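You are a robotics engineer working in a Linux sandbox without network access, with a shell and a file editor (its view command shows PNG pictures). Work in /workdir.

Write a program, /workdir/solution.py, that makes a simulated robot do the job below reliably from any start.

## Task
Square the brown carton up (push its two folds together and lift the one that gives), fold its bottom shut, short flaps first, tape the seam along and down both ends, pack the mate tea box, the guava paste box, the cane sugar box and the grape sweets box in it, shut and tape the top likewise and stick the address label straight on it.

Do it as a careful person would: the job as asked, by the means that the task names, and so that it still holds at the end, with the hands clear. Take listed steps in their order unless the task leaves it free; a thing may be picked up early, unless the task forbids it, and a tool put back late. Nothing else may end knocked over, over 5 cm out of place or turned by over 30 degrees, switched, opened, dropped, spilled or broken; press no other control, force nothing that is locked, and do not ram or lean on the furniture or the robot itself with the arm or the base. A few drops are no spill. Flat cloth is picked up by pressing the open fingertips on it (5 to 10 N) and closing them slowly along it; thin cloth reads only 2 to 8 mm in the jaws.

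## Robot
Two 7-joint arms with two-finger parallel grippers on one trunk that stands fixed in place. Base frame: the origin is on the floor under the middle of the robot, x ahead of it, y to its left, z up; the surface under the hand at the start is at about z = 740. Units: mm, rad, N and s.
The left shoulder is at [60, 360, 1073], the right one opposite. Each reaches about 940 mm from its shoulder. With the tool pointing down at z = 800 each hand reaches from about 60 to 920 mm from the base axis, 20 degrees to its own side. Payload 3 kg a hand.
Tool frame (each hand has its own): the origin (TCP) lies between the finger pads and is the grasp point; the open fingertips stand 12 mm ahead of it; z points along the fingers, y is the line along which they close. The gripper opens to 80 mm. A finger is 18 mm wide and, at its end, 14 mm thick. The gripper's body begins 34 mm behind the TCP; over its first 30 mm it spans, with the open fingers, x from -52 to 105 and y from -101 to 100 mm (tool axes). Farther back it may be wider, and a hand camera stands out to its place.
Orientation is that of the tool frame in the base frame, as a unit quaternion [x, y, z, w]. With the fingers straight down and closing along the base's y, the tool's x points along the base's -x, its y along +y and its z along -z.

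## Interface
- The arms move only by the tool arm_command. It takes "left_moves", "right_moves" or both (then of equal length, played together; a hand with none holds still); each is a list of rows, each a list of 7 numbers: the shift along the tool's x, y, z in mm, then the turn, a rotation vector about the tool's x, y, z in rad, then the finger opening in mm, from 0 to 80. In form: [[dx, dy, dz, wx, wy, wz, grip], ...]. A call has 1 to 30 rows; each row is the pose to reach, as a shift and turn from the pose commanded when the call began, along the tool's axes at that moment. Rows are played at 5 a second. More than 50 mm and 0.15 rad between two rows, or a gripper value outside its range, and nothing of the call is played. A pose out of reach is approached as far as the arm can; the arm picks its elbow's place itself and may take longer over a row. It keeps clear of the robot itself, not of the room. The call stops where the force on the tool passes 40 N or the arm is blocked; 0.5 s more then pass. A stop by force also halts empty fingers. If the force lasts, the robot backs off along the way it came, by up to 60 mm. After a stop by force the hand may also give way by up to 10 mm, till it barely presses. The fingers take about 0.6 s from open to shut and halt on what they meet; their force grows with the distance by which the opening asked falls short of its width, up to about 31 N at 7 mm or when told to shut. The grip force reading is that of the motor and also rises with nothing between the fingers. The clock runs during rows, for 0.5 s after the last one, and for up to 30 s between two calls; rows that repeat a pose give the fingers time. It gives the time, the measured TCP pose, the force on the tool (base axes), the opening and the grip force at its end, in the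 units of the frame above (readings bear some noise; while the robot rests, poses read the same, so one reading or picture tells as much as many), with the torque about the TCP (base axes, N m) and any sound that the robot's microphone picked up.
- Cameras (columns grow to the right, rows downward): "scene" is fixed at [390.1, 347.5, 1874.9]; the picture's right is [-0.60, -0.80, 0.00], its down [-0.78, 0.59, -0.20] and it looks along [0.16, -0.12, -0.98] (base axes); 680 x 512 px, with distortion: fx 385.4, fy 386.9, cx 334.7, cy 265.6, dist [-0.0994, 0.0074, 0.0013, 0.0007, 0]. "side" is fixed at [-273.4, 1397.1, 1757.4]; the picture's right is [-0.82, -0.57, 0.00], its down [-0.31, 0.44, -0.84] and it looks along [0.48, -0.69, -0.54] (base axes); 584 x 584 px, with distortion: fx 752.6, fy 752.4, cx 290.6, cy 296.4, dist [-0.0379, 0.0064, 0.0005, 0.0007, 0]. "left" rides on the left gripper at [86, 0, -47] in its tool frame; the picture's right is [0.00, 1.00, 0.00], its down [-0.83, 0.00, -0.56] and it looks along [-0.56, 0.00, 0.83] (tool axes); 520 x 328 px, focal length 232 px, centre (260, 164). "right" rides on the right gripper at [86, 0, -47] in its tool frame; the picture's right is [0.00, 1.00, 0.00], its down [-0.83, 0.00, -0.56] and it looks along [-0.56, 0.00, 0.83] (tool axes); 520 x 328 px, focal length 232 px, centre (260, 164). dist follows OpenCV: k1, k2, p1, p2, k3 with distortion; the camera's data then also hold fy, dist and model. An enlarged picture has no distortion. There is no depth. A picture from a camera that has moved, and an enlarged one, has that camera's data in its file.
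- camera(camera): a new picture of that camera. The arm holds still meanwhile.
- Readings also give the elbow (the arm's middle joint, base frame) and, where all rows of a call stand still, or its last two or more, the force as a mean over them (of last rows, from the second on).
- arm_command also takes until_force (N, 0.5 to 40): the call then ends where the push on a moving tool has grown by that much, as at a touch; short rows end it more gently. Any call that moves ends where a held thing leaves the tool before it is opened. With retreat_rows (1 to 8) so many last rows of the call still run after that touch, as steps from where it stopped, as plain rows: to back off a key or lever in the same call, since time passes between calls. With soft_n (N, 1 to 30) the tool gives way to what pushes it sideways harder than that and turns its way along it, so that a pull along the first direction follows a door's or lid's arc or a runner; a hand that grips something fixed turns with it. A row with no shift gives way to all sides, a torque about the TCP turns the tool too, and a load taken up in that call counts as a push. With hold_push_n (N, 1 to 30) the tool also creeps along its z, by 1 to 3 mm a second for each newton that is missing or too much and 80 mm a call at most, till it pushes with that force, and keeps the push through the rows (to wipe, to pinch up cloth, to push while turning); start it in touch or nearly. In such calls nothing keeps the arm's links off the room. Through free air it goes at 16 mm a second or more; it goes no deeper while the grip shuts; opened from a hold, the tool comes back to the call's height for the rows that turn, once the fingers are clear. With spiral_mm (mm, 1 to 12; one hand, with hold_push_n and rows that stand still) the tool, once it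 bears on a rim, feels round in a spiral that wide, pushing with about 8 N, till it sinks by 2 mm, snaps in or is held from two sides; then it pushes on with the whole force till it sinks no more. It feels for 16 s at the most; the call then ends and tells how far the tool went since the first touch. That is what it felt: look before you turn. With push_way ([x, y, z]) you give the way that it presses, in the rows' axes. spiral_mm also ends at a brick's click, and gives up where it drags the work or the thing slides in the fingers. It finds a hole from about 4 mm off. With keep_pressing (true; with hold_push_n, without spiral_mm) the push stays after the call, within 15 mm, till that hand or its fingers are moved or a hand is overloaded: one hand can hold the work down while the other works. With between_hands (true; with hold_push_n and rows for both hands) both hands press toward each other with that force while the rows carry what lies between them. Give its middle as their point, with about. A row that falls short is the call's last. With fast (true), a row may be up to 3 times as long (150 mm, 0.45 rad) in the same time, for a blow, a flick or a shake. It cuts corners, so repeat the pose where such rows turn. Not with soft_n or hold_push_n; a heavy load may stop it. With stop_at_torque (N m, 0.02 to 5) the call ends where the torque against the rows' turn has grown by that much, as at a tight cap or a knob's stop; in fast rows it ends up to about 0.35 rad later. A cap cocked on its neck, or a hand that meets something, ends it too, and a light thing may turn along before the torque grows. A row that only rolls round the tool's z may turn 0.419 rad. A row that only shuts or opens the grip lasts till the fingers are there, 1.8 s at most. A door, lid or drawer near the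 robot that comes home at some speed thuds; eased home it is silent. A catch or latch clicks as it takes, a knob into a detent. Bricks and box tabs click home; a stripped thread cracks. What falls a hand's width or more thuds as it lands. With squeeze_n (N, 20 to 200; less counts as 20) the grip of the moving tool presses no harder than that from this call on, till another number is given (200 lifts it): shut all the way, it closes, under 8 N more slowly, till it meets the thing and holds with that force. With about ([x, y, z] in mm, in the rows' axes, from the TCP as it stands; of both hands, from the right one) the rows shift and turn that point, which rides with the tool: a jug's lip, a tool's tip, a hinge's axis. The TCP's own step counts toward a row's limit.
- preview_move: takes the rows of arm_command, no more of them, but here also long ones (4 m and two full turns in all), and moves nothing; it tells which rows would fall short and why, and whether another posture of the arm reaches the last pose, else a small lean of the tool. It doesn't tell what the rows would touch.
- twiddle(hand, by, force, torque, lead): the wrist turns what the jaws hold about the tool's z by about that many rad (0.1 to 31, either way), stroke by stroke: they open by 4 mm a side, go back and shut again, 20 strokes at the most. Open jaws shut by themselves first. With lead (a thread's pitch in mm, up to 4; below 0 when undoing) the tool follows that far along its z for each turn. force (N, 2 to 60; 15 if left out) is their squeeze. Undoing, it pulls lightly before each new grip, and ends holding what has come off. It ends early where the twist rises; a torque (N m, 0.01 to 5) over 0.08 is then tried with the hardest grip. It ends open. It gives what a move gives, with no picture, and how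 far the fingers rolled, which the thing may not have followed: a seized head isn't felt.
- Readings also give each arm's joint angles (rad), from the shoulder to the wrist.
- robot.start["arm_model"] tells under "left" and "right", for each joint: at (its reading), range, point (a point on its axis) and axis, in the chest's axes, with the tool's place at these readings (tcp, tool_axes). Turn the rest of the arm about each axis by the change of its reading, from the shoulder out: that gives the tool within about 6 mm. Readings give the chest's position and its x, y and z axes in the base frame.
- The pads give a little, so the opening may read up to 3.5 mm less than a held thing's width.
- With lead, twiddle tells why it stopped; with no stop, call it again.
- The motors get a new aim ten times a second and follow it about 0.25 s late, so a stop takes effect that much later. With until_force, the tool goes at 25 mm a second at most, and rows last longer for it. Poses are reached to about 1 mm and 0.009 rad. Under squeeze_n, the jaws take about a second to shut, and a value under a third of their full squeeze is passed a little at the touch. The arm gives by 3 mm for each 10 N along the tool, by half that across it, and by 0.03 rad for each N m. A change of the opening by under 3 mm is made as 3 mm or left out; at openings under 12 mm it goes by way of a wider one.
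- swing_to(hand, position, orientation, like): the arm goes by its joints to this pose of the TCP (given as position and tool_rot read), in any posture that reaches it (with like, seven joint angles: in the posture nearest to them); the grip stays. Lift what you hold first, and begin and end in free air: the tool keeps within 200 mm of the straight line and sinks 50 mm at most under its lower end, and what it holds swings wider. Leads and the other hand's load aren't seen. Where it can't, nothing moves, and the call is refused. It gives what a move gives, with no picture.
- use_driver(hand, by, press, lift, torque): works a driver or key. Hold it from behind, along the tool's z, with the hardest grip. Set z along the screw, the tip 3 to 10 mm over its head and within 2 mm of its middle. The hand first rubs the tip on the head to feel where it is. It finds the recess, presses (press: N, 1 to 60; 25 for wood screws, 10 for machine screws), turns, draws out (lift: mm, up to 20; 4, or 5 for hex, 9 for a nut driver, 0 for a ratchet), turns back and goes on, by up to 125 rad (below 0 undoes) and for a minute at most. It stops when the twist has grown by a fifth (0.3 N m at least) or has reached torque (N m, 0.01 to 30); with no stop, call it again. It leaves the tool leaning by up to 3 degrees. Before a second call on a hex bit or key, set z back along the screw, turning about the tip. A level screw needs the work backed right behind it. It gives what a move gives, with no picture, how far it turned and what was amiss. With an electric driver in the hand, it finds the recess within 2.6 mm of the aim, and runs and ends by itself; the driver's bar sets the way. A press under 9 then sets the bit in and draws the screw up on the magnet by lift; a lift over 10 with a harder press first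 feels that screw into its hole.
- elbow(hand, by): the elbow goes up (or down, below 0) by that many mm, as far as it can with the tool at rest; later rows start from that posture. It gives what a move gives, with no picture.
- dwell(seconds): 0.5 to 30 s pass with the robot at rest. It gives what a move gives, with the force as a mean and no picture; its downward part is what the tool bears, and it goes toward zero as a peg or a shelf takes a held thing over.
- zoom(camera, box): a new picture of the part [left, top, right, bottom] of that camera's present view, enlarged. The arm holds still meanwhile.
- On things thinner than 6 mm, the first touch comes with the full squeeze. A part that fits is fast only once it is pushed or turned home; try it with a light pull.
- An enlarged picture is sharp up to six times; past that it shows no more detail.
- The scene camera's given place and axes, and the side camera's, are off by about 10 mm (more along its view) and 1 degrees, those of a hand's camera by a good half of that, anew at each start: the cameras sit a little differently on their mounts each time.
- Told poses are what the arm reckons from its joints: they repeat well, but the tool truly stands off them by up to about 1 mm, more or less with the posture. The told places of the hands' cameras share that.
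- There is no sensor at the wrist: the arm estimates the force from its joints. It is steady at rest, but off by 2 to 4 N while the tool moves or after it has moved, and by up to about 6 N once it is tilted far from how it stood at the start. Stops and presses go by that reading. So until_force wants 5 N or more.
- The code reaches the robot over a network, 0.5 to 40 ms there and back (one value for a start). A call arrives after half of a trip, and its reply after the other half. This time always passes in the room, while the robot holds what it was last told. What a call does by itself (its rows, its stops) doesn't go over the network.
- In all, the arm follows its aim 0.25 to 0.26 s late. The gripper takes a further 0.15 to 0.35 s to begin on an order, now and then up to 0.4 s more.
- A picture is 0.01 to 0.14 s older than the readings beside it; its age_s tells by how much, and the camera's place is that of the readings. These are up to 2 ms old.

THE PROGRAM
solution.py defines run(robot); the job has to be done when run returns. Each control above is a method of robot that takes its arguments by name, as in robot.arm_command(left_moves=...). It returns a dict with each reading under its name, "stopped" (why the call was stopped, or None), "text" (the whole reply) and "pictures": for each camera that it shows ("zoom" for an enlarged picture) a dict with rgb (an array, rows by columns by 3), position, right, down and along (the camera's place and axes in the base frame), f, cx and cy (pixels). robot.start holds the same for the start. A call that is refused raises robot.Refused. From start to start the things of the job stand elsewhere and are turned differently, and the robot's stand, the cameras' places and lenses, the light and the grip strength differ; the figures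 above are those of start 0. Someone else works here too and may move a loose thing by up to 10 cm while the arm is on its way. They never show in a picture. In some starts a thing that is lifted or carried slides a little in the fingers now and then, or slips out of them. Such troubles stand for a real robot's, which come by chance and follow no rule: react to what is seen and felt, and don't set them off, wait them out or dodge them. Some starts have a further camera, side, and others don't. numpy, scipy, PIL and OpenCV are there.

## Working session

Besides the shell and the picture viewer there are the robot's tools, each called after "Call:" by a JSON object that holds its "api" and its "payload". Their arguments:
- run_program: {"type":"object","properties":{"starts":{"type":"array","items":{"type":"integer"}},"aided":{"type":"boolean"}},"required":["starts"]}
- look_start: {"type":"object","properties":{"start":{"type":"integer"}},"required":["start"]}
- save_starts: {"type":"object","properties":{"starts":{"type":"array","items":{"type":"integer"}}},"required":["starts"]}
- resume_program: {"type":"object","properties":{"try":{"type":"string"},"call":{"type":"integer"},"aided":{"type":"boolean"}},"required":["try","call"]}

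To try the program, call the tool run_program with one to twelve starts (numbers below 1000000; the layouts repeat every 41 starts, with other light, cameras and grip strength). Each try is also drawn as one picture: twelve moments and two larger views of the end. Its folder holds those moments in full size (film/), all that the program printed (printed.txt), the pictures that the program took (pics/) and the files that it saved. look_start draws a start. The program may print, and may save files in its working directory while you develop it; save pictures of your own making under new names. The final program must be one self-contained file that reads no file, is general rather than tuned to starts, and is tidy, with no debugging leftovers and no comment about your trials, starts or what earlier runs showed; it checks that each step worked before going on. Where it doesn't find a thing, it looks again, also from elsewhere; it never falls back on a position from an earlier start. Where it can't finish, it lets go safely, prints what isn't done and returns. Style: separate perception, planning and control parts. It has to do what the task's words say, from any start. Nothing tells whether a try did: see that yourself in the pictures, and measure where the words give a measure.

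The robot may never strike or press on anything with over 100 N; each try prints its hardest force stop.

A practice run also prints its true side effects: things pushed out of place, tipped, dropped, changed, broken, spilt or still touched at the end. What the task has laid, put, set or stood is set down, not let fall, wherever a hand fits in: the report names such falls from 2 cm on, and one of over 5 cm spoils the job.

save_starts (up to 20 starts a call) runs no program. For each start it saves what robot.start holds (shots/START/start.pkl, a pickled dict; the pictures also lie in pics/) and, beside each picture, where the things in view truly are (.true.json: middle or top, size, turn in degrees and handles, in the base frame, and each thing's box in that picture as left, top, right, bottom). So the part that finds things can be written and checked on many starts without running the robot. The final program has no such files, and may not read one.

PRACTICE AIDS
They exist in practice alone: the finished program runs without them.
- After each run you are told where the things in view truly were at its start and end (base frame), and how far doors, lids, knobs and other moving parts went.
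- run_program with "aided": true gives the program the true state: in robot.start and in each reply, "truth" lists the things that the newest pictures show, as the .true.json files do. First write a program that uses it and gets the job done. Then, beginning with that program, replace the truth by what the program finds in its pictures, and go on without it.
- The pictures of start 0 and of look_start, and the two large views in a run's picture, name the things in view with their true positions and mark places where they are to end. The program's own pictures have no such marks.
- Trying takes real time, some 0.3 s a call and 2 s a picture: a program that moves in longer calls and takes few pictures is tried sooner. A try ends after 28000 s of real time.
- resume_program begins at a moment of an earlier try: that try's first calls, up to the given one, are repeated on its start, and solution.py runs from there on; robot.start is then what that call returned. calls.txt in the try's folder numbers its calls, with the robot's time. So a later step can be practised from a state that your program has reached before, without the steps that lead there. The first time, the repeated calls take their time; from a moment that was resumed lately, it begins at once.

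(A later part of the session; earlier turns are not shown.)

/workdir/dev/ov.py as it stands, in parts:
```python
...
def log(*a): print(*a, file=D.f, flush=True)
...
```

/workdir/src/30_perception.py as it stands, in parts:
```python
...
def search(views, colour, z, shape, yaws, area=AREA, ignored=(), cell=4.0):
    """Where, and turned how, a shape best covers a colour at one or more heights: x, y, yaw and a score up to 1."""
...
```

```bash
cd /workdir; awk '/== 4/,/== 5/' runs/085_start1001/log.txt | cut -c1-260; cat > solution.py <<'E'
def run(robot):
    print(robot.start['text'][:1500])
E
```

```text
== 4 taping the bottom (after call 102)
   is_taped -> False
#104 150s hold_carton/travel L[ 580   79 1153] F[-1.  -2.   0.5] w72 q[-0.3  0.   0.7  1.9  0.5  1.1 -1.4] | C[501  19 876] y-92 t90 w89 bb=48 fb=47 lb=90 rb=93 
#105 152s hold_carton/travel L[ 580   78 1011] F[-1.  -1.3  1.1] w72 q[-0.4  0.2  0.8  2.1  0.4  0.8 -1.5] | C[501  19 876] y-92 t90 w89 bb=48 fb=47 lb=90 rb=93 
#106 154s tape/hold_carton L[581  78 958] F[ 0.1 -0.6 14. ] w71 | C[502  19 876] y-92 t90 w89 bb=84 fb=84 lb=90 rb=93 
#107 155s tape/hold_carton L[581  78 953] F[-0.2 -1.4 21.4] w70 | C[502  19 876] y-92 t90 w89 bb=90 fb=90 lb=90 rb=93 
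#109 156s look_from/travel R[ 557 -175 1130] F[0.  0.6 0.4] w80 q[ 0.4 -0.1  0.   2.  -0.1  1.2 -1.2] | C[502  19 876] y-92 t90 w89 bb=90 fb=90 lb=90 rb=93 
#110 cam right
   carton [579.3  14.5  -2. ] skew -1.4 [92.1 92.2 89.9 90. ] sup 0.82 moved [ 1.5  0.2 -0.1] err[0.7 0.  0.5] 0.0 | C[502  19 876] y-92 t90 w89 bb=90 fb=90 lb=90 rb=93
#112 158s look_from/travel R[ 680 -324 1130] F[ 0.1  0.3 -0.5] w80 q[ 0.3  0.2 -0.2  1.7 -0.   1.3 -1.5] | C[502  19 876] y-92 t90 w89 bb=90 fb=90 lb=90 rb=93 
#113 cam right
   locate red [ 605.9 -232.    -2.6] score 0.84 sup 0.99 red tape gun err[ 0.9 -1. ] 0.4
#115 161s take_gun/travel R[ 664 -234 1130] F[-1.1 -1.  -2.8] w50 q[ 0.4  0.2 -0.3  1.7  0.   1.3  0.2] | C[502  19 876] y-92 t90 w89 bb=90 fb=90 lb=90 rb=93 
#116 164s take_gun/travel R[ 664 -234  816] F[ 0.3 -0.1 -0.7] w50 q[ 0.4  0.6 -0.2  1.9  0.2  0.6  0.1] | C[502  19 876] y-92 t90 w89 bb=90 fb=90 lb=90 rb=93 
#117 cam right
   locate red [ 605.7 -231.3   -2.5] score 0.00 sup 0.90 red tape gun err[ 0.7 -0.3] 0.5
#118 166s tape/take_gun R[ 664 -235  771] F[-2.5  0.5  0.2] w50 | C[502  19 876] y-92 t90 w89 bb=90 fb=90 lb=90 rb=93 
#119 168s take_gun/grip R[ 664 -235  771] F[-3.   0.   0.8] w22 | C[502  19 876] y-92 t90 w89 bb=90 fb=90 lb=90 rb=93  GUN droop -0 dx -0 dz -0 f30
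   angle pitch 30 of [30.]
#120 171s tape/take_gun R[ 592 -231  862] F[-0.4 -2.6 -5.6] w22 | C[502  19 876] y-92 t90 w89 bb=90 fb=90 lb=90 rb=93  GUN droop -1 dx 0 dz -1 f30
#121 preview right hand would fall short: row 15, 16, 17, 18, 19 (row 15: the arm would meet the other arm; short by 194.0 mm and 0.524 rad; no clear posture reaches the last pose from here)
#122 176s lay_tape/bring R[ 616 -373 1014] F[ 1.   1.5 -5. ] w22 q[ 0.6  0.1 -0.3  2.3 -1.5  1.1  0.3] | C[502  19 876] y-92 t90 w89 bb=90 fb=90 lb=90 rb=93  GUN droop -0 dx -0 dz -1 f30
#123 180s lay_tape/bring R[ 568 -260 1051] F[1.3 4.2 1.4] w22 q[ 0.6 -0.2 -0.4  2.7 -2.8  1.   0.3] | C[502  19 876] y-92 t90 w89 bb=90 fb=90 lb=90 rb=93  GUN droop -1 dx 0 dz -1 f30
#124 cam right
   seat [0. 0. 0.] 1.4
   angle right end 32 of [32.]
#125 182s catches/roll R[ 568 -239 1026] F[2.5 1.5 1. ] w22 | C[502  19 876] y-92 t90 w89 bb=90 fb=90 lb=90 rb=93  GUN droop -1 dx -0 dz -1 f30
#126 cam right
   seat [0. 0. 0.] 1.2
#127 184s catches/roll R[ 569 -224 1026] F[ 0.7 -3.4  1.7] w22 | C[503  20 877] y-92 t90 w89 bb=90 fb=90 lb=90 rb=93  GUN droop -1 dx 0 dz -0 f30 heard: rip
#128 186s catches/roll R[ 569 -221 1061] F[ 0.3 -2.8 -0.4] w23 | C[503  20 877] y-92 t90 w89 bb=90 fb=90 lb=90 rb=93  GUN droop -1 dx 0 dz -0 f30 heard: rip
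#129 187s catches/roll R[ 568 -233 1064] F[1.5 4.  1.9] w22 | C[503  19 876] y-92 t90 w89 bb=90 fb=90 lb=90 rb=93  GUN droop -0 dx 1 dz -0 f30
#130 192s lay_tape/roll R[ 572 -140 1128] F[2.2 3.  2. ] w22 | C[502  19 876] y-92 t90 w89 bb=90 fb=90 lb=90 rb=93  GUN droop -1 dx 1 dz -1 f30
#131 194s lay_tape/roll R[ 572 -123 1127] F[1.  1.  9.6] w22 | C[502  19 876] y-92 t90 w89 bb=90 fb=90 lb=91 rb=93  GUN droop -0 dx 1 dz -0 f30 heard: rip
#132 197s lay_tape/roll R[ 574  -77 1123] F[ 1.4  0.5 15.5] w22 | C[502  19 876] y-92 t90 w89 bb=90 fb=90 lb=93 rb=93  GUN droop -1 dx 1 dz -0 f30 heard: rip
#133 198s lay_tape/release_carton L[ 579   78 1015] F[ 2.1 -1.   0.8] w72 | C[502  19 876] y-92 t90 w89 bb=90 fb=90 lb=93 rb=93  GUN droop -1 dx 0 dz -1 f30
#134 200s travel/rise L[ 580   79 1212] F[ 1.3 -1.7  2.1] w72 | C[502  19 876] y-92 t90 w89 bb=90 fb=90 lb=93 rb=93  GUN droop -1 dx 0 dz -0 f30
#136 203s park/travel L[ 440  571 1212] F[ 0.3 -2.9  0.7] w72 q[-0.8 -0.4  0.2  2.1  0.1  1.4 -2.2] | C[502  19 876] y-92 t90 w89 bb=90 fb=90 lb=93 rb=93  GUN droop -1 dx 1 dz -1 f30
#137 207s lay_tape/roll R[ 579   41 1130] F[ 0.7 -0.8 17.4] w22 | C[502  19 876] y-92 t90 w89 bb=90 fb=90 lb=93 rb=93  GUN droop -1 dx 1 dz -0 f30 heard: rip, rip
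#138 211s lay_tape/roll R[ 582  148 1128] F[ 2.   2.4 13.8] w22 | C[502  24 880] y-92 t90 w89 bb=90 fb=90 lb=93 rb=93  GUN droop -1 dx 1 dz -0 f30 heard: rip, rip
#139 215s lay_tape/roll R[ 585  242 1082] F[0.8 3.8 3.8] w22 | C[502  20 876] y-92 t90 w89 bb=90 fb=90 lb=93 rb=93  GUN droop -1 dx 0 dz -0 f30
#140 219s lay_tape/roll R[ 588  306 1020] F[0.4 4.7 0.7] w22 | C[502  19 876] y-92 t90 w89 bb=90 fb=90 lb=93 rb=93  GUN droop -1 dx 1 dz -0 f30
   angle left end -75 of [-75.]
#141 220s lay_tape/roll R[ 587  306 1002] F[0.7 1.5 0. ] w22 | C[502  19 876] y-92 t90 w89 bb=90 fb=90 lb=93 rb=93  GUN droop -1 dx 1 dz -0 f30
#143 224s hold_carton/travel L[ 580   14 1212] F[ 0.6 -1.1  0.7] w72 q[-0.3  0.4  1.1  1.4 -0.3  1.5 -0.8] | C[502  19 876] y-92 t90 w89 bb=90 fb=90 lb=93 rb=93  GUN droop -1 dx 0 dz -0 f30
#144 226s hold_carton/travel L[ 580   14 1012] F[ 0.1 -0.7 -0.2] w72 q[-0.3  0.5  1.   1.8 -0.4  1.1 -0.7] | C[502  19 876] y-92 t90 w89 bb=90 fb=90 lb=93 rb=93  GUN droop -1 dx 1 dz -0 f29
#145 228s lay_tape/hold_carton L[579  14 953] F[ 0.  -1.2  1.2] w72 | C[502  19 876] y-92 t90 w89 bb=90 fb=90 lb=93 rb=93  GUN droop -1 dx 0 dz 0 f30
#146 229s lay_tape/hold_carton L[580  14 951] F[ 0.1 -0.4  8.7] w72 | C[502  19 876] y-92 t90 w89 bb=90 fb=90 lb=93 rb=93  GUN droop -1 dx 1 dz 0 f30
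#147 cam right
   seat [0. 0. 0.] 1.3
#148 231s lay_tape/roll R[ 585  296 1004] F[ 0.7 11.6  1.1] w22 | C[502  16 876] y-92 t90 w89 bb=90 fb=90 lb=93 rb=93  GUN droop -1 dx 1 dz -1 f30 heard: rip
#149 233s lay_tape/roll R[585 295 970] F[ 1.4 11.7  0.9] w22 | C[502  16 876] y-92 t90 w89 bb=90 fb=90 lb=93 rb=93  GUN droop -1 dx 0 dz -1 f30 heard: rip
#150 234s lay_tape/roll R[587 303 977] F[0.7 2.3 0.3] w22 | C[502  17 876] y-92 t90 w89 bb=90 fb=90 lb=93 rb=93  GUN droop -1 dx -0 dz -0 f30
#151 236s lay_tape/release_carton L[ 579   15 1016] F[ 0.6 -1.9  0. ] w72 | C[501  18 876] y-92 t90 w89 bb=90 fb=90 lb=93 rb=93  GUN droop -1 dx 0 dz -0 f30
#152 238s travel/rise L[ 579   15 1213] F[ 0.3 -1.2  0.8] w72 | C[501  18 876] y-92 t90 w89 bb=90 fb=90 lb=93 rb=93  GUN droop -1 dx 0 dz -0 f30
#154 242s park/travel L[ 441  570 1213] F[-0.3 -3.9  0.7] w72 q[-0.8 -0.4  0.3  2.1  0.1  1.4 -2.2] | C[501  18 876] y-92 t90 w89 bb=90 fb=90 lb=93 rb=93  GUN droop -1 dx 0 dz -1 f31
#155 248s lay_tape/roll R[ 578   44 1185] F[0.5 3.1 0.4] w22 | C[501  18 876] y-92 t90 w89 bb=90 fb=90 lb=93 rb=93  GUN droop -2 dx 1 dz 0 f30 heard: snap
#156 cam right
   seat [0. 0. 0.] -1.1
#158 254s put_gun_back/bring R[ 627 -234 1084] F[-0.2  1.8 -3.6] w22 q[ 0.6  0.2 -0.2  1.8 -0.7  1.4 -0.4] | C[501  18 876] y-92 t90 w89 bb=90 fb=90 lb=93 rb=93  GUN droop -1 dx 1 dz 0 f30
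#159 259s put_gun_back/bring R[ 592 -231  906] F[-1.7 -1.2 -5.2] w22 q[ 0.4  0.5 -0.2  1.8  0.2  1.4  0.1] | C[501  18 876] y-92 t90 w89 bb=90 fb=90 lb=93 rb=93  GUN droop -1 dx 0 dz -0 f30
#160 262s tape/put_gun_back R[ 642 -233  808] F[ 0.7 -1.8 -3.9] w22 | C[501  18 876] y-92 t90 w89 bb=90 fb=90 lb=93 rb=93  GUN droop -1 dx 1 dz -1 f30
#161 265s tape/put_gun_back R[ 665 -235  771] F[-1.  -2.   2.6] w22 | C[501  18 876] y-92 t90 w89 bb=90 fb=90 lb=93 rb=93  GUN droop -1 dx -0 dz -0 f30
#162 267s put_gun_back/grip R[ 665 -235  770] F[ 0.5 -1.5  2.4] w50 | C[501  18 876] y-92 t90 w89 bb=90 fb=90 lb=93 rb=93 
#163 268s tape/put_gun_back R[ 664 -234  820] F[-0.5 -0.6 -1. ] w50 | C[501  18 876] y-92 t90 w89 bb=90 fb=90 lb=93 rb=93 
#164 271s travel/rise L[ 440  570 1212] F[ 0.6 -2.8  3. ] w72 R[ 663 -234 1130] F[-0.2  0.   1.2] w50 | C[501  18 876] y-92 t90 w89 bb=90 fb=90 lb=93 rb=93 
#167 274s look_from/travel L[ 559  204 1130] F[ 0.2 -2.   1.8] w80 q[-0.7 -0.2  0.9  2.   0.1  1.2 -1.3] R[ 559 -175 1130] F[ 0.  -1.1  0. ] w80 q[ 0.5 -0.1 -0.2  2.  -0.1  1.2 -1.2] | C[501  18 876] y-92 t90 w89 bb=90 fb=90 lb=93 rb=93 
#168 cam left
#169 cam right
   carton [578.1  12.4  -2. ] skew -2.2 [91.3 89.2 89.9 90. ] sup 0.87 moved [-1.2 -2.1 -0. ] err[ 0.5 -0.1  0.5] 0.0 | C[501  18 876] y-92 t90 w89 bb=90 fb=90 lb=93 rb=93
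   is_taped -> True
== 5 putting the tape gun back (after call 169)
```

Call:
{"api": "resume_program", "payload": {"try": "084_start1001", "call": 141, "aided": true}}

```text
start 1001: the program ran to its end; ended at 223 s after 0 calls; force stops 1, the hardest at 41 N; side effects: parcel gun is still touched; picture: runs/086_start1001/film.png
truly, at the start (base frame, mm): brown carton middle [583.0, 137.0, 742.0], turned -69.0 degrees; mate tea box middle [472.0, 337.0, 759.0], turned -120.0 degrees; brown carton inside top [532.0, 117.0, 818.0], turned -69.0 degrees; guava paste box middle [569.0, 475.0, 757.0], turned -3.0 degrees; cane sugar box middle [706.0, 371.0, 755.0], turned -81.0 degrees; grape sweets box middle [587.0, 372.0, 756.0], turned -127.0 degrees; address label middle [547.0, -380.0, 815.0], turned -103.0 degrees; brown carton back wall middle [638.0, -3.0, 751.0], turned to 178.0 degrees (shut 90.0, open 0.0); brown carton back top flap middle [730.0, 33.0, 751.0], turned to 0.0 degrees (shut 90.0, open 0.0); brown carton back bottom flap middle [546.0, -39.0, 751.0], turned to 0.0 degrees (shut 90.0, open 0.0); red tape gun middle [699.0, -218.0, 769.0], turned -3.0 degrees; brown carton front top flap middle [675.0, 173.0, 742.0], turned to 0.0 degrees (shut 90.0, open 0.0); brown carton left wall middle [571.0, 170.0, 748.0], turned to 2.0 degrees (shut 90.0, open 0.0); brown carton front bottom flap middle [491.0, 101.0, 742.0], turned to 0.0 degrees (shut 90.0, open 0.0); brown carton left top flap middle [659.0, 204.0, 748.0], turned to 0.0 degrees (shut 90.0, open 0.0); brown carton left bottom flap middle [482.0, 135.0, 748.0], turned to 0.0 degrees (shut 90.0, open 0.0)
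truly, at the end (base frame, mm): brown carton middle [505.0, -196.0, 876.0], turned -95.0 degrees; mate tea box middle [472.0, 337.0, 759.0], turned -120.0 degrees; brown carton inside top [582.0, -203.0, 931.0], turned -95.0 degrees; guava paste box middle [569.0, 475.0, 757.0], turned -3.0 degrees; cane sugar box middle [706.0, 371.0, 755.0], turned -81.0 degrees; grape sweets box middle [587.0, 372.0, 756.0], turned -127.0 degrees; address label middle [547.0, -380.0, 815.0], turned -103.0 degrees; red tape gun middle [584.0, 223.0, 1012.0], turned -94.0 degrees; leaflet middle [904.0, 188.0, 873.0], turned -90.0 degrees; table football ball middle [498.0, 578.0, 763.0], turned -174.0 degrees; small wooden dish middle [501.0, 583.0, 754.0], turned -88.0 degrees; brown carton left wall middle [591.0, -94.0, 876.0], turned to 87.6 degrees (shut 90.0, open 0.0); brown carton left bottom flap middle [586.0, -132.0, 932.0], turned to 91.5 degrees (shut 90.0, open 0.0)
truly, parts that move: brown carton back wall turns from 90 (shut) to 0 (open) degrees: 178 at the start, 45 to 178 on the way, 92.4 at the end; brown carton back top flap turns from 90 (shut) to 0 (open) degrees: 0 at the start, -0.4 to 2.1 on the way, -0.4 at the end; brown carton back bottom flap turns from 90 (shut) to 0 (open) degrees: 0 at the start, -2.4 to 90.5 on the way, 90.5 at the end; brown carton front top flap turns from 90 (shut) to 0 (open) degrees: 0 at the start, -0.3 to 2.4 on the way, 2.4 at the end; brown carton left wall turns from 90 (shut) to 0 (open) degrees: 2 at the start, 2 to 135 on the way, 87.6 at the end; brown carton front bottom flap turns from 90 (shut) to 0 (open) degrees: 0 at the start, 0 to 90.4 on the way, 90.4 at the end; brown carton left top flap turns from 90 (shut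) to 0 (open) degrees: 0 at the start, 0 to 1.3 on the way, 1.3 at the end; brown carton left bottom flap turns from 90 (shut) to 0 (open) degrees: 0 at the start, 0 to 147.1 on the way, 91.5 at the end
clock: 222.8
left_position: [440.5, 570.1, 1211.5]
left_tool_rot: [0.707, 0.707, -0.001, 0.0]
left_contact_force: [0.4, -1.3, -0.4]
left_moment: [0.17, 0.01, 0.1]
left_grip_width: 71.5
left_grip_force: 0.0
left_joint angles: [-0.838, -0.412, 0.271, 2.119, 0.108, 1.424, -2.175]
left_elbow: [41.0, 305.1, 1394.1]
right_position: [587.5, 304.6, 1014.9]
right_tool_rot: [0.56, 0.43, 0.555, 0.441]
right_contact_force: [0.9, 3.3, -0.2]
right_moment: [0.31, 0.28, -0.44]
right_grip_width: 22.1
right_grip_force: 30.2
right_joint angles: [0.997, 0.946, 0.138, 1.176, -1.925, 1.225, -2.313]
right_elbow: [216.1, -98.9, 1190.9]
right joints allow a turn about the tool's z of: [4.363, -1.222]
chest position: [0.1, 0.0, 1073.0]
chest axes: [[1.0, 0.0, -0.0001], [0.0, 1.0, 0.0], [0.0001, 0.0, 1.0]]
stops so far: 1, the hardest at 41 N
```

```bash
cd /workdir; cat > solution.py <<'E'
def run(robot):
    s=robot.start
    print([l for l in s['text'].splitlines() if not any(k in l for k in ('elbow','joint','chest','rot','left_moment'))])
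    t=s.get('truth') or []
    if isinstance(t,dict): t=t.get('things')
    print([(o['name'],o.get('centre'),o.get('yaw'),o.get('tilt'),o.get('now'),o.get('handles')) for o in t if o['name'] in('brown carton','red tape gun') or 'bottom flap' in o['name']])
E
```

```text
(no output)
```

Call:
{"api": "resume_program", "payload": {"try": "084_start1001", "call": 133, "aided": true}}

```text
start 1001: the program ran to its end; ended at 200 s after 0 calls; force stops 1, the hardest at 41 N; side effects: parcel back bottom is still touched; parcel front bottom is still touched; parcel gun is still touched; picture: runs/087_start1001/film.png
truly, at the start (base frame, mm): brown carton middle [583.0, 137.0, 742.0], turned -69.0 degrees; mate tea box middle [472.0, 337.0, 759.0], turned -120.0 degrees; brown carton inside top [532.0, 117.0, 818.0], turned -69.0 degrees; guava paste box middle [569.0, 475.0, 757.0], turned -3.0 degrees; cane sugar box middle [706.0, 371.0, 755.0], turned -81.0 degrees; grape sweets box middle [587.0, 372.0, 756.0], turned -127.0 degrees; address label middle [547.0, -380.0, 815.0], turned -103.0 degrees; brown carton back wall middle [638.0, -3.0, 751.0], turned to 178.0 degrees (shut 90.0, open 0.0); brown carton back top flap middle [730.0, 33.0, 751.0], turned to 0.0 degrees (shut 90.0, open 0.0); brown carton back bottom flap middle [546.0, -39.0, 751.0], turned to 0.0 degrees (shut 90.0, open 0.0); red tape gun middle [699.0, -218.0, 769.0], turned -3.0 degrees; brown carton front top flap middle [675.0, 173.0, 742.0], turned to 0.0 degrees (shut 90.0, open 0.0); brown carton left wall middle [571.0, 170.0, 748.0], turned to 2.0 degrees (shut 90.0, open 0.0); brown carton front bottom flap middle [491.0, 101.0, 742.0], turned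 to 0.0 degrees (shut 90.0, open 0.0); brown carton left top flap middle [659.0, 204.0, 748.0], turned to 0.0 degrees (shut 90.0, open 0.0); brown carton left bottom flap middle [482.0, 135.0, 748.0], turned to 0.0 degrees (shut 90.0, open 0.0)
truly, at the end (base frame, mm): brown carton middle [502.0, 23.0, 876.0], turned -92.0 degrees; mate tea box middle [472.0, 337.0, 759.0], turned -120.0 degrees; brown carton inside top [579.0, 21.0, 931.0], turned -92.0 degrees; guava paste box middle [569.0, 475.0, 757.0], turned -3.0 degrees; cane sugar box middle [706.0, 371.0, 755.0], turned -81.0 degrees; grape sweets box middle [587.0, 372.0, 756.0], turned -127.0 degrees; address label middle [547.0, -380.0, 815.0], turned -103.0 degrees; brown carton left bottom flap middle [580.0, 91.0, 932.0], turned to 91.6 degrees (shut 90.0, open 0.0); brown carton front bottom flap middle [541.0, 22.0, 937.0], turned to 90.4 degrees (shut 90.0, open 0.0); brown carton back bottom flap middle [618.0, 13.0, 937.0], turned to 90.5 degrees (shut 90.0, open 0.0); brown carton left wall middle [583.0, 129.0, 876.0], turned to 87.6 degrees (shut 90.0, open 0.0); red tape gun middle [576.0, -60.0, 1053.0], turned 89.0 degrees; brown carton back wall middle [656.0, 12.0, 876.0], turned to 92.4 degrees (shut 90.0, open 0.0); brown carton left top flap middle [583.0, 129.0, 781.0], turned to 0.0 degrees (shut 90.0, open 0.0); brown carton front top flap middle [503.0, 23.0, 778.0], turned to 0.8 degrees (shut 90.0, open 0.0); brown carton back top flap middle [655.0, 12.0, 778.0], turned to 1.2 degrees (shut 90.0, open 0.0)
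truly, parts that move: brown carton back wall turns from 90 (shut) to 0 (open) degrees: 178 at the start, 45 to 178 on the way, 92.4 at the end; brown carton back top flap turns from 90 (shut) to 0 (open) degrees: 0 at the start, 0 to 2.1 on the way, 1.2 at the end; brown carton back bottom flap turns from 90 (shut) to 0 (open) degrees: 0 at the start, -2.4 to 90.5 on the way, 90.5 at the end; brown carton front top flap turns from 90 (shut) to 0 (open) degrees: 0 at the start, -0.3 to 1.8 on the way, 0.8 at the end; brown carton left wall turns from 90 (shut) to 0 (open) degrees: 2 at the start, 2 to 135 on the way, 87.6 at the end; brown carton front bottom flap turns from 90 (shut) to 0 (open) degrees: 0 at the start, 0 to 90.4 on the way, 90.4 at the end; brown carton left top flap turns from 90 (shut) to 0 (open) degrees: 0 at the start, 0 to 0 on the way, 0 at the end; brown carton left bottom flap turns from 90 (shut) to 0 (open) degrees: 0 at the start, 0 to 147.1 on the way, 91.6 at the end
['clock: 199.8', 'left_position: [581.7, 81.2, 953.6]', 'left_contact_force: [-0.6, -1.0, 3.8]', 'left_grip_width: 71.5', 'left_grip_force: 0.0', 'right_position: [574.4, -79.8, 1129.0]', 'right_contact_force: [0.1, -7.3, 23.7]', 'right_moment: [0.82, -0.11, -0.26]', 'right_grip_width: 30.2', 'right_grip_force: 30.2', 'heard: rip, rip', 'stops so far: 1, the hardest at 41 N']
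[('brown carton', [502.0, 23.0, 876.0], -92.0, 90, None, None), ('brown carton left bottom flap', [580.0, 91.0, 932.0], None, None, 91.6, [[602.0, 60.0, 931.0]]), ('brown carton front bottom flap', [541.0, 22.0, 937.0], None, None, 90.4, [[571.0, 57.0, 937.0]]), ('brown carton back bottom flap', [618.0, 13.0, 937.0], None, None, 90.5, [[587.0, -21.0, 937.0]]), ('red tape gun', [576.0, -60.0, 1053.0], 89.0, 90, None, [[575.0, -88.0, 1144.0]])]
```

Call:
{"api": "resume_program", "payload": {"try": "084_start1001", "call": 139, "aided": true}}

```text
start 1001: the program ran to its end; ended at 215 s after 0 calls; force stops 0; side effects: parcel gun is still touched; picture: runs/088_start1001/film.png
truly, at the start (base frame, mm): brown carton middle [583.0, 137.0, 742.0], turned -69.0 degrees; mate tea box middle [472.0, 337.0, 759.0], turned -120.0 degrees; brown carton inside top [532.0, 117.0, 818.0], turned -69.0 degrees; guava paste box middle [569.0, 475.0, 757.0], turned -3.0 degrees; cane sugar box middle [706.0, 371.0, 755.0], turned -81.0 degrees; grape sweets box middle [587.0, 372.0, 756.0], turned -127.0 degrees; address label middle [547.0, -380.0, 815.0], turned -103.0 degrees; brown carton back wall middle [638.0, -3.0, 751.0], turned to 178.0 degrees (shut 90.0, open 0.0); brown carton back top flap middle [730.0, 33.0, 751.0], turned to 0.0 degrees (shut 90.0, open 0.0); brown carton back bottom flap middle [546.0, -39.0, 751.0], turned to 0.0 degrees (shut 90.0, open 0.0); red tape gun middle [699.0, -218.0, 769.0], turned -3.0 degrees; brown carton front top flap middle [675.0, 173.0, 742.0], turned to 0.0 degrees (shut 90.0, open 0.0); brown carton left wall middle [571.0, 170.0, 748.0], turned to 2.0 degrees (shut 90.0, open 0.0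); brown carton front bottom flap middle [491.0, 101.0, 742.0], turned to 0.0 degrees (shut 90.0, open 0.0); brown carton left top flap middle [659.0, 204.0, 748.0], turned to 0.0 degrees (shut 90.0, open 0.0); brown carton left bottom flap middle [482.0, 135.0, 748.0], turned to 0.0 degrees (shut 90.0, open 0.0)
truly, at the end (base frame, mm): brown carton middle [506.0, 103.0, 911.0], turned -92.0 degrees; mate tea box middle [472.0, 337.0, 759.0], turned -120.0 degrees; brown carton inside top [584.0, 126.0, 957.0], turned -92.0 degrees; guava paste box middle [569.0, 475.0, 757.0], turned -3.0 degrees; cane sugar box middle [706.0, 371.0, 755.0], turned -81.0 degrees; grape sweets box middle [587.0, 372.0, 756.0], turned -127.0 degrees; address label middle [547.0, -380.0, 815.0], turned -103.0 degrees; red tape gun middle [581.0, 151.0, 1052.0], turned 94.0 degrees; brown carton right bottom flap middle [584.0, 59.0, 994.0], turned to 94.7 degrees (shut 90.0, open 0.0); brown carton front bottom flap middle [546.0, 131.0, 963.0], turned to 90.4 degrees (shut 90.0, open 0.0); brown carton back bottom flap middle [623.0, 123.0, 965.0], turned to 90.5 degrees (shut 90.0, open 0.0); brown carton left bottom flap middle [585.0, 189.0, 924.0], turned to 91.6 degrees (shut 90.0, open 0.0); brown carton right wall middle [580.0, 0.0, 965.0], turned to 87.6 degrees (shut 90.0, open 0.0); brown carton back wall middle [659.0, 92.0, 911.0], turned to 92.4 degrees (shut 90.0, open 0.0); brown carton left wall middle [585.0, 195.0, 857.0], turned to 87.6 degrees (shut 90.0, open 0.0); brown carton right top flap middle [576.0, -46.0, 882.0], turned to 0.0 degrees (shut 90.0, open 0.0)
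truly, parts that move: brown carton back wall turns from 90 (shut) to 0 (open) degrees: 178 at the start, 92.4 to 178 on the way, 92.4 at the end; brown carton back top flap turns from 90 (shut) to 0 (open) degrees: 0 at the start, 0 to 0 on the way, 0 at the end; brown carton back bottom flap turns from 90 (shut) to 0 (open) degrees: 0 at the start, 0 to 90.5 on the way, 90.5 at the end; brown carton front top flap turns from 90 (shut) to 0 (open) degrees: 0 at the start, 0 to 2.4 on the way, 2.4 at the end; brown carton left wall turns from 90 (shut) to 0 (open) degrees: 2 at the start, 2 to 87.6 on the way, 87.6 at the end; brown carton front bottom flap turns from 90 (shut) to 0 (open) degrees: 0 at the start, 0 to 90.4 on the way, 90.4 at the end; brown carton left top flap turns from 90 (shut) to 0 (open) degrees: 0 at the start, 0 to 0 on the way, 0 at the end; brown carton left bottom flap turns from 90 (shut) to 0 (open) degrees: 0 at the start, 0 to 91.6 on the way, 91.6 at the end
['clock: 214.8', 'left_position: [440.2, 570.2, 1211.6]', 'left_contact_force: [0.8, -1.9, 1.8]', 'left_grip_width: 71.5', 'left_grip_force: 0.0', 'right_position: [581.8, 152.5, 1127.8]', 'right_contact_force: [3.7, 7.4, 18.0]', 'right_moment: [1.6, 0.29, -0.35]', 'right_grip_width: 35.0', 'right_grip_force: 30.2', 'heard: rip', 'stops so far: 1, the hardest at 41 N']
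[('brown carton', [506.0, 103.0, 911.0], -92.0, 91, None, None), ('red tape gun', [581.0, 151.0, 1052.0], 94.0, 89, None, [[583.0, 148.0, 1147.0]]), ('brown carton front bottom flap', [546.0, 131.0, 963.0], None, None, 90.4, [[577.0, 161.0, 945.0]]), ('brown carton back bottom flap', [623.0, 123.0, 965.0], None, None, 90.5, [[593.0, 92.0, 982.0]]), ('brown carton left bottom flap', [585.0, 189.0, 924.0], None, None, 91.6, [[607.0, 161.0, 938.0]])]
```

```bash
cd /workdir; cat > dev/t33.py <<'E'
import glob,re,sys
rows=[]
for f in sorted(glob.glob('/workdir/runs/0[6-9]*_start*/log.txt')):
    run=f.split('/')[3]
    if int(run[:3])<int(sys.argv[1]): continue
    L=[l.rstrip() for l in open(f)]
    step=None
    for i,l in enumerate(L):
        if l.startswith('== '): step=int(l.split()[1])
        if 'catches/roll' in l and i+1<len(L) and 'catches' not in L[i+1] and 'cam right' not in L[i+1]:
            seq=[]
            for m in L[i+1:i+22]:
                if 'angle left end' in m or 'SETBACK' in m: 
                    if 'SETBACK' in m: seq.append('SB:'+m[11:40])
                    break
                if 'lay_tape/roll' in m:
                    r=re.search(r'R\[([^\]]*)\] F\[([^\]]*)\] w(\d+).*?C\[([^\]]*)\]',m)
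                    p=r[1].split();F=r[2].split();c=r[4].split()
                    seq.append('%s,%s w%s c%s,%s%s'%(round(float(F[1])),round(float(F[2])),r[3],c[1],c[2],'!' if 'stopped' in m else ''))
            ws=[int(x) for s in seq for x in re.findall(r'w(\d+)',s)]
            rows.append((max(ws or [0]),any('!' in s for s in seq),run,step,seq))
print(len(rows),'strips;',sum(r[1] for r in rows),'with stops;',sum(r[0]>=26 for r in rows),'with w>=26')
for r in rows:
    if r[0]>=25 or r[1]: print(r[2],r[3],' | '.join(r[4]))
E
python3 dev/t33.py 68
```

```text
89 strips; 0 with stops; 1 with w>=26
080_start31 14 -5,-4 w23 c28,802 | -5,-5 w23 c28,802 | -8,-3 w30 c29,802 | -3,-4 w22 c181,802 | -2,-4 w22 c251,802
```

```bash
cd /workdir; python3 dev/t33.py 60; grep -l "lay_tape/roll" runs/0[0-9]*_start*/log.txt | wc -l; grep -h "lay_tape/roll" runs/0[4-9]*_start*/log.txt | grep -c stopped;  grep "lay_tape/roll" runs/0[4-9]*_start*/log.txt | grep "passed its" | cut -c1-250 | tail -30
```

```text
121 strips; 0 with stops; 1 with w>=26
080_start31 14 -5,-4 w23 c28,802 | -5,-5 w23 c28,802 | -8,-3 w30 c29,802 | -3,-4 w22 c181,802 | -2,-4 w22 c251,802
65
4
runs/080_start31/log.txt:#488 774s lay_tape/roll R[631 308 964] F[ 0.4 -0.5  1.8] w22 | C[702 276 802] y-87 t90 w88 bb=90 bt=90 fb=90 ft=63 lb=90 lt=92 rb=90 rt=94 stopped in row 16 (right hand): the force on the tool passed its limit at 47 N (the re
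runs/080_start31/log.txt:#490 777s lay_tape/roll R[631 311 964] F[2.3 0.4 2.5] w22 | C[702 276 802] y-87 t90 w88 bb=90 bt=90 fb=90 ft=60 lb=90 lt=92 rb=90 rt=94 stopped in row 2 (right hand): the force on the tool passed its limit at 52 N (the readin
runs/080_start31/log.txt:#491 780s lay_tape/roll R[632 311 964] F[1.3 0.1 1.7] w22 | C[702 277 802] y-87 t90 w88 bb=90 bt=90 fb=90 ft=61 lb=90 lt=92 rb=90 rt=94 stopped in row 10 (right hand): the force on the tool passed its limit at 46 N (the readi
runs/080_start31/log.txt:#492 784s lay_tape/roll R[632 312 964] F[ 1.3 -0.5  4.3] w22 | C[701 277 802] y-87 t90 w88 bb=90 bt=90 fb=90 ft=61 lb=90 lt=92 rb=90 rt=94 stopped in row 19 (right hand): the force on the tool passed its limit at 46 N (the re
```

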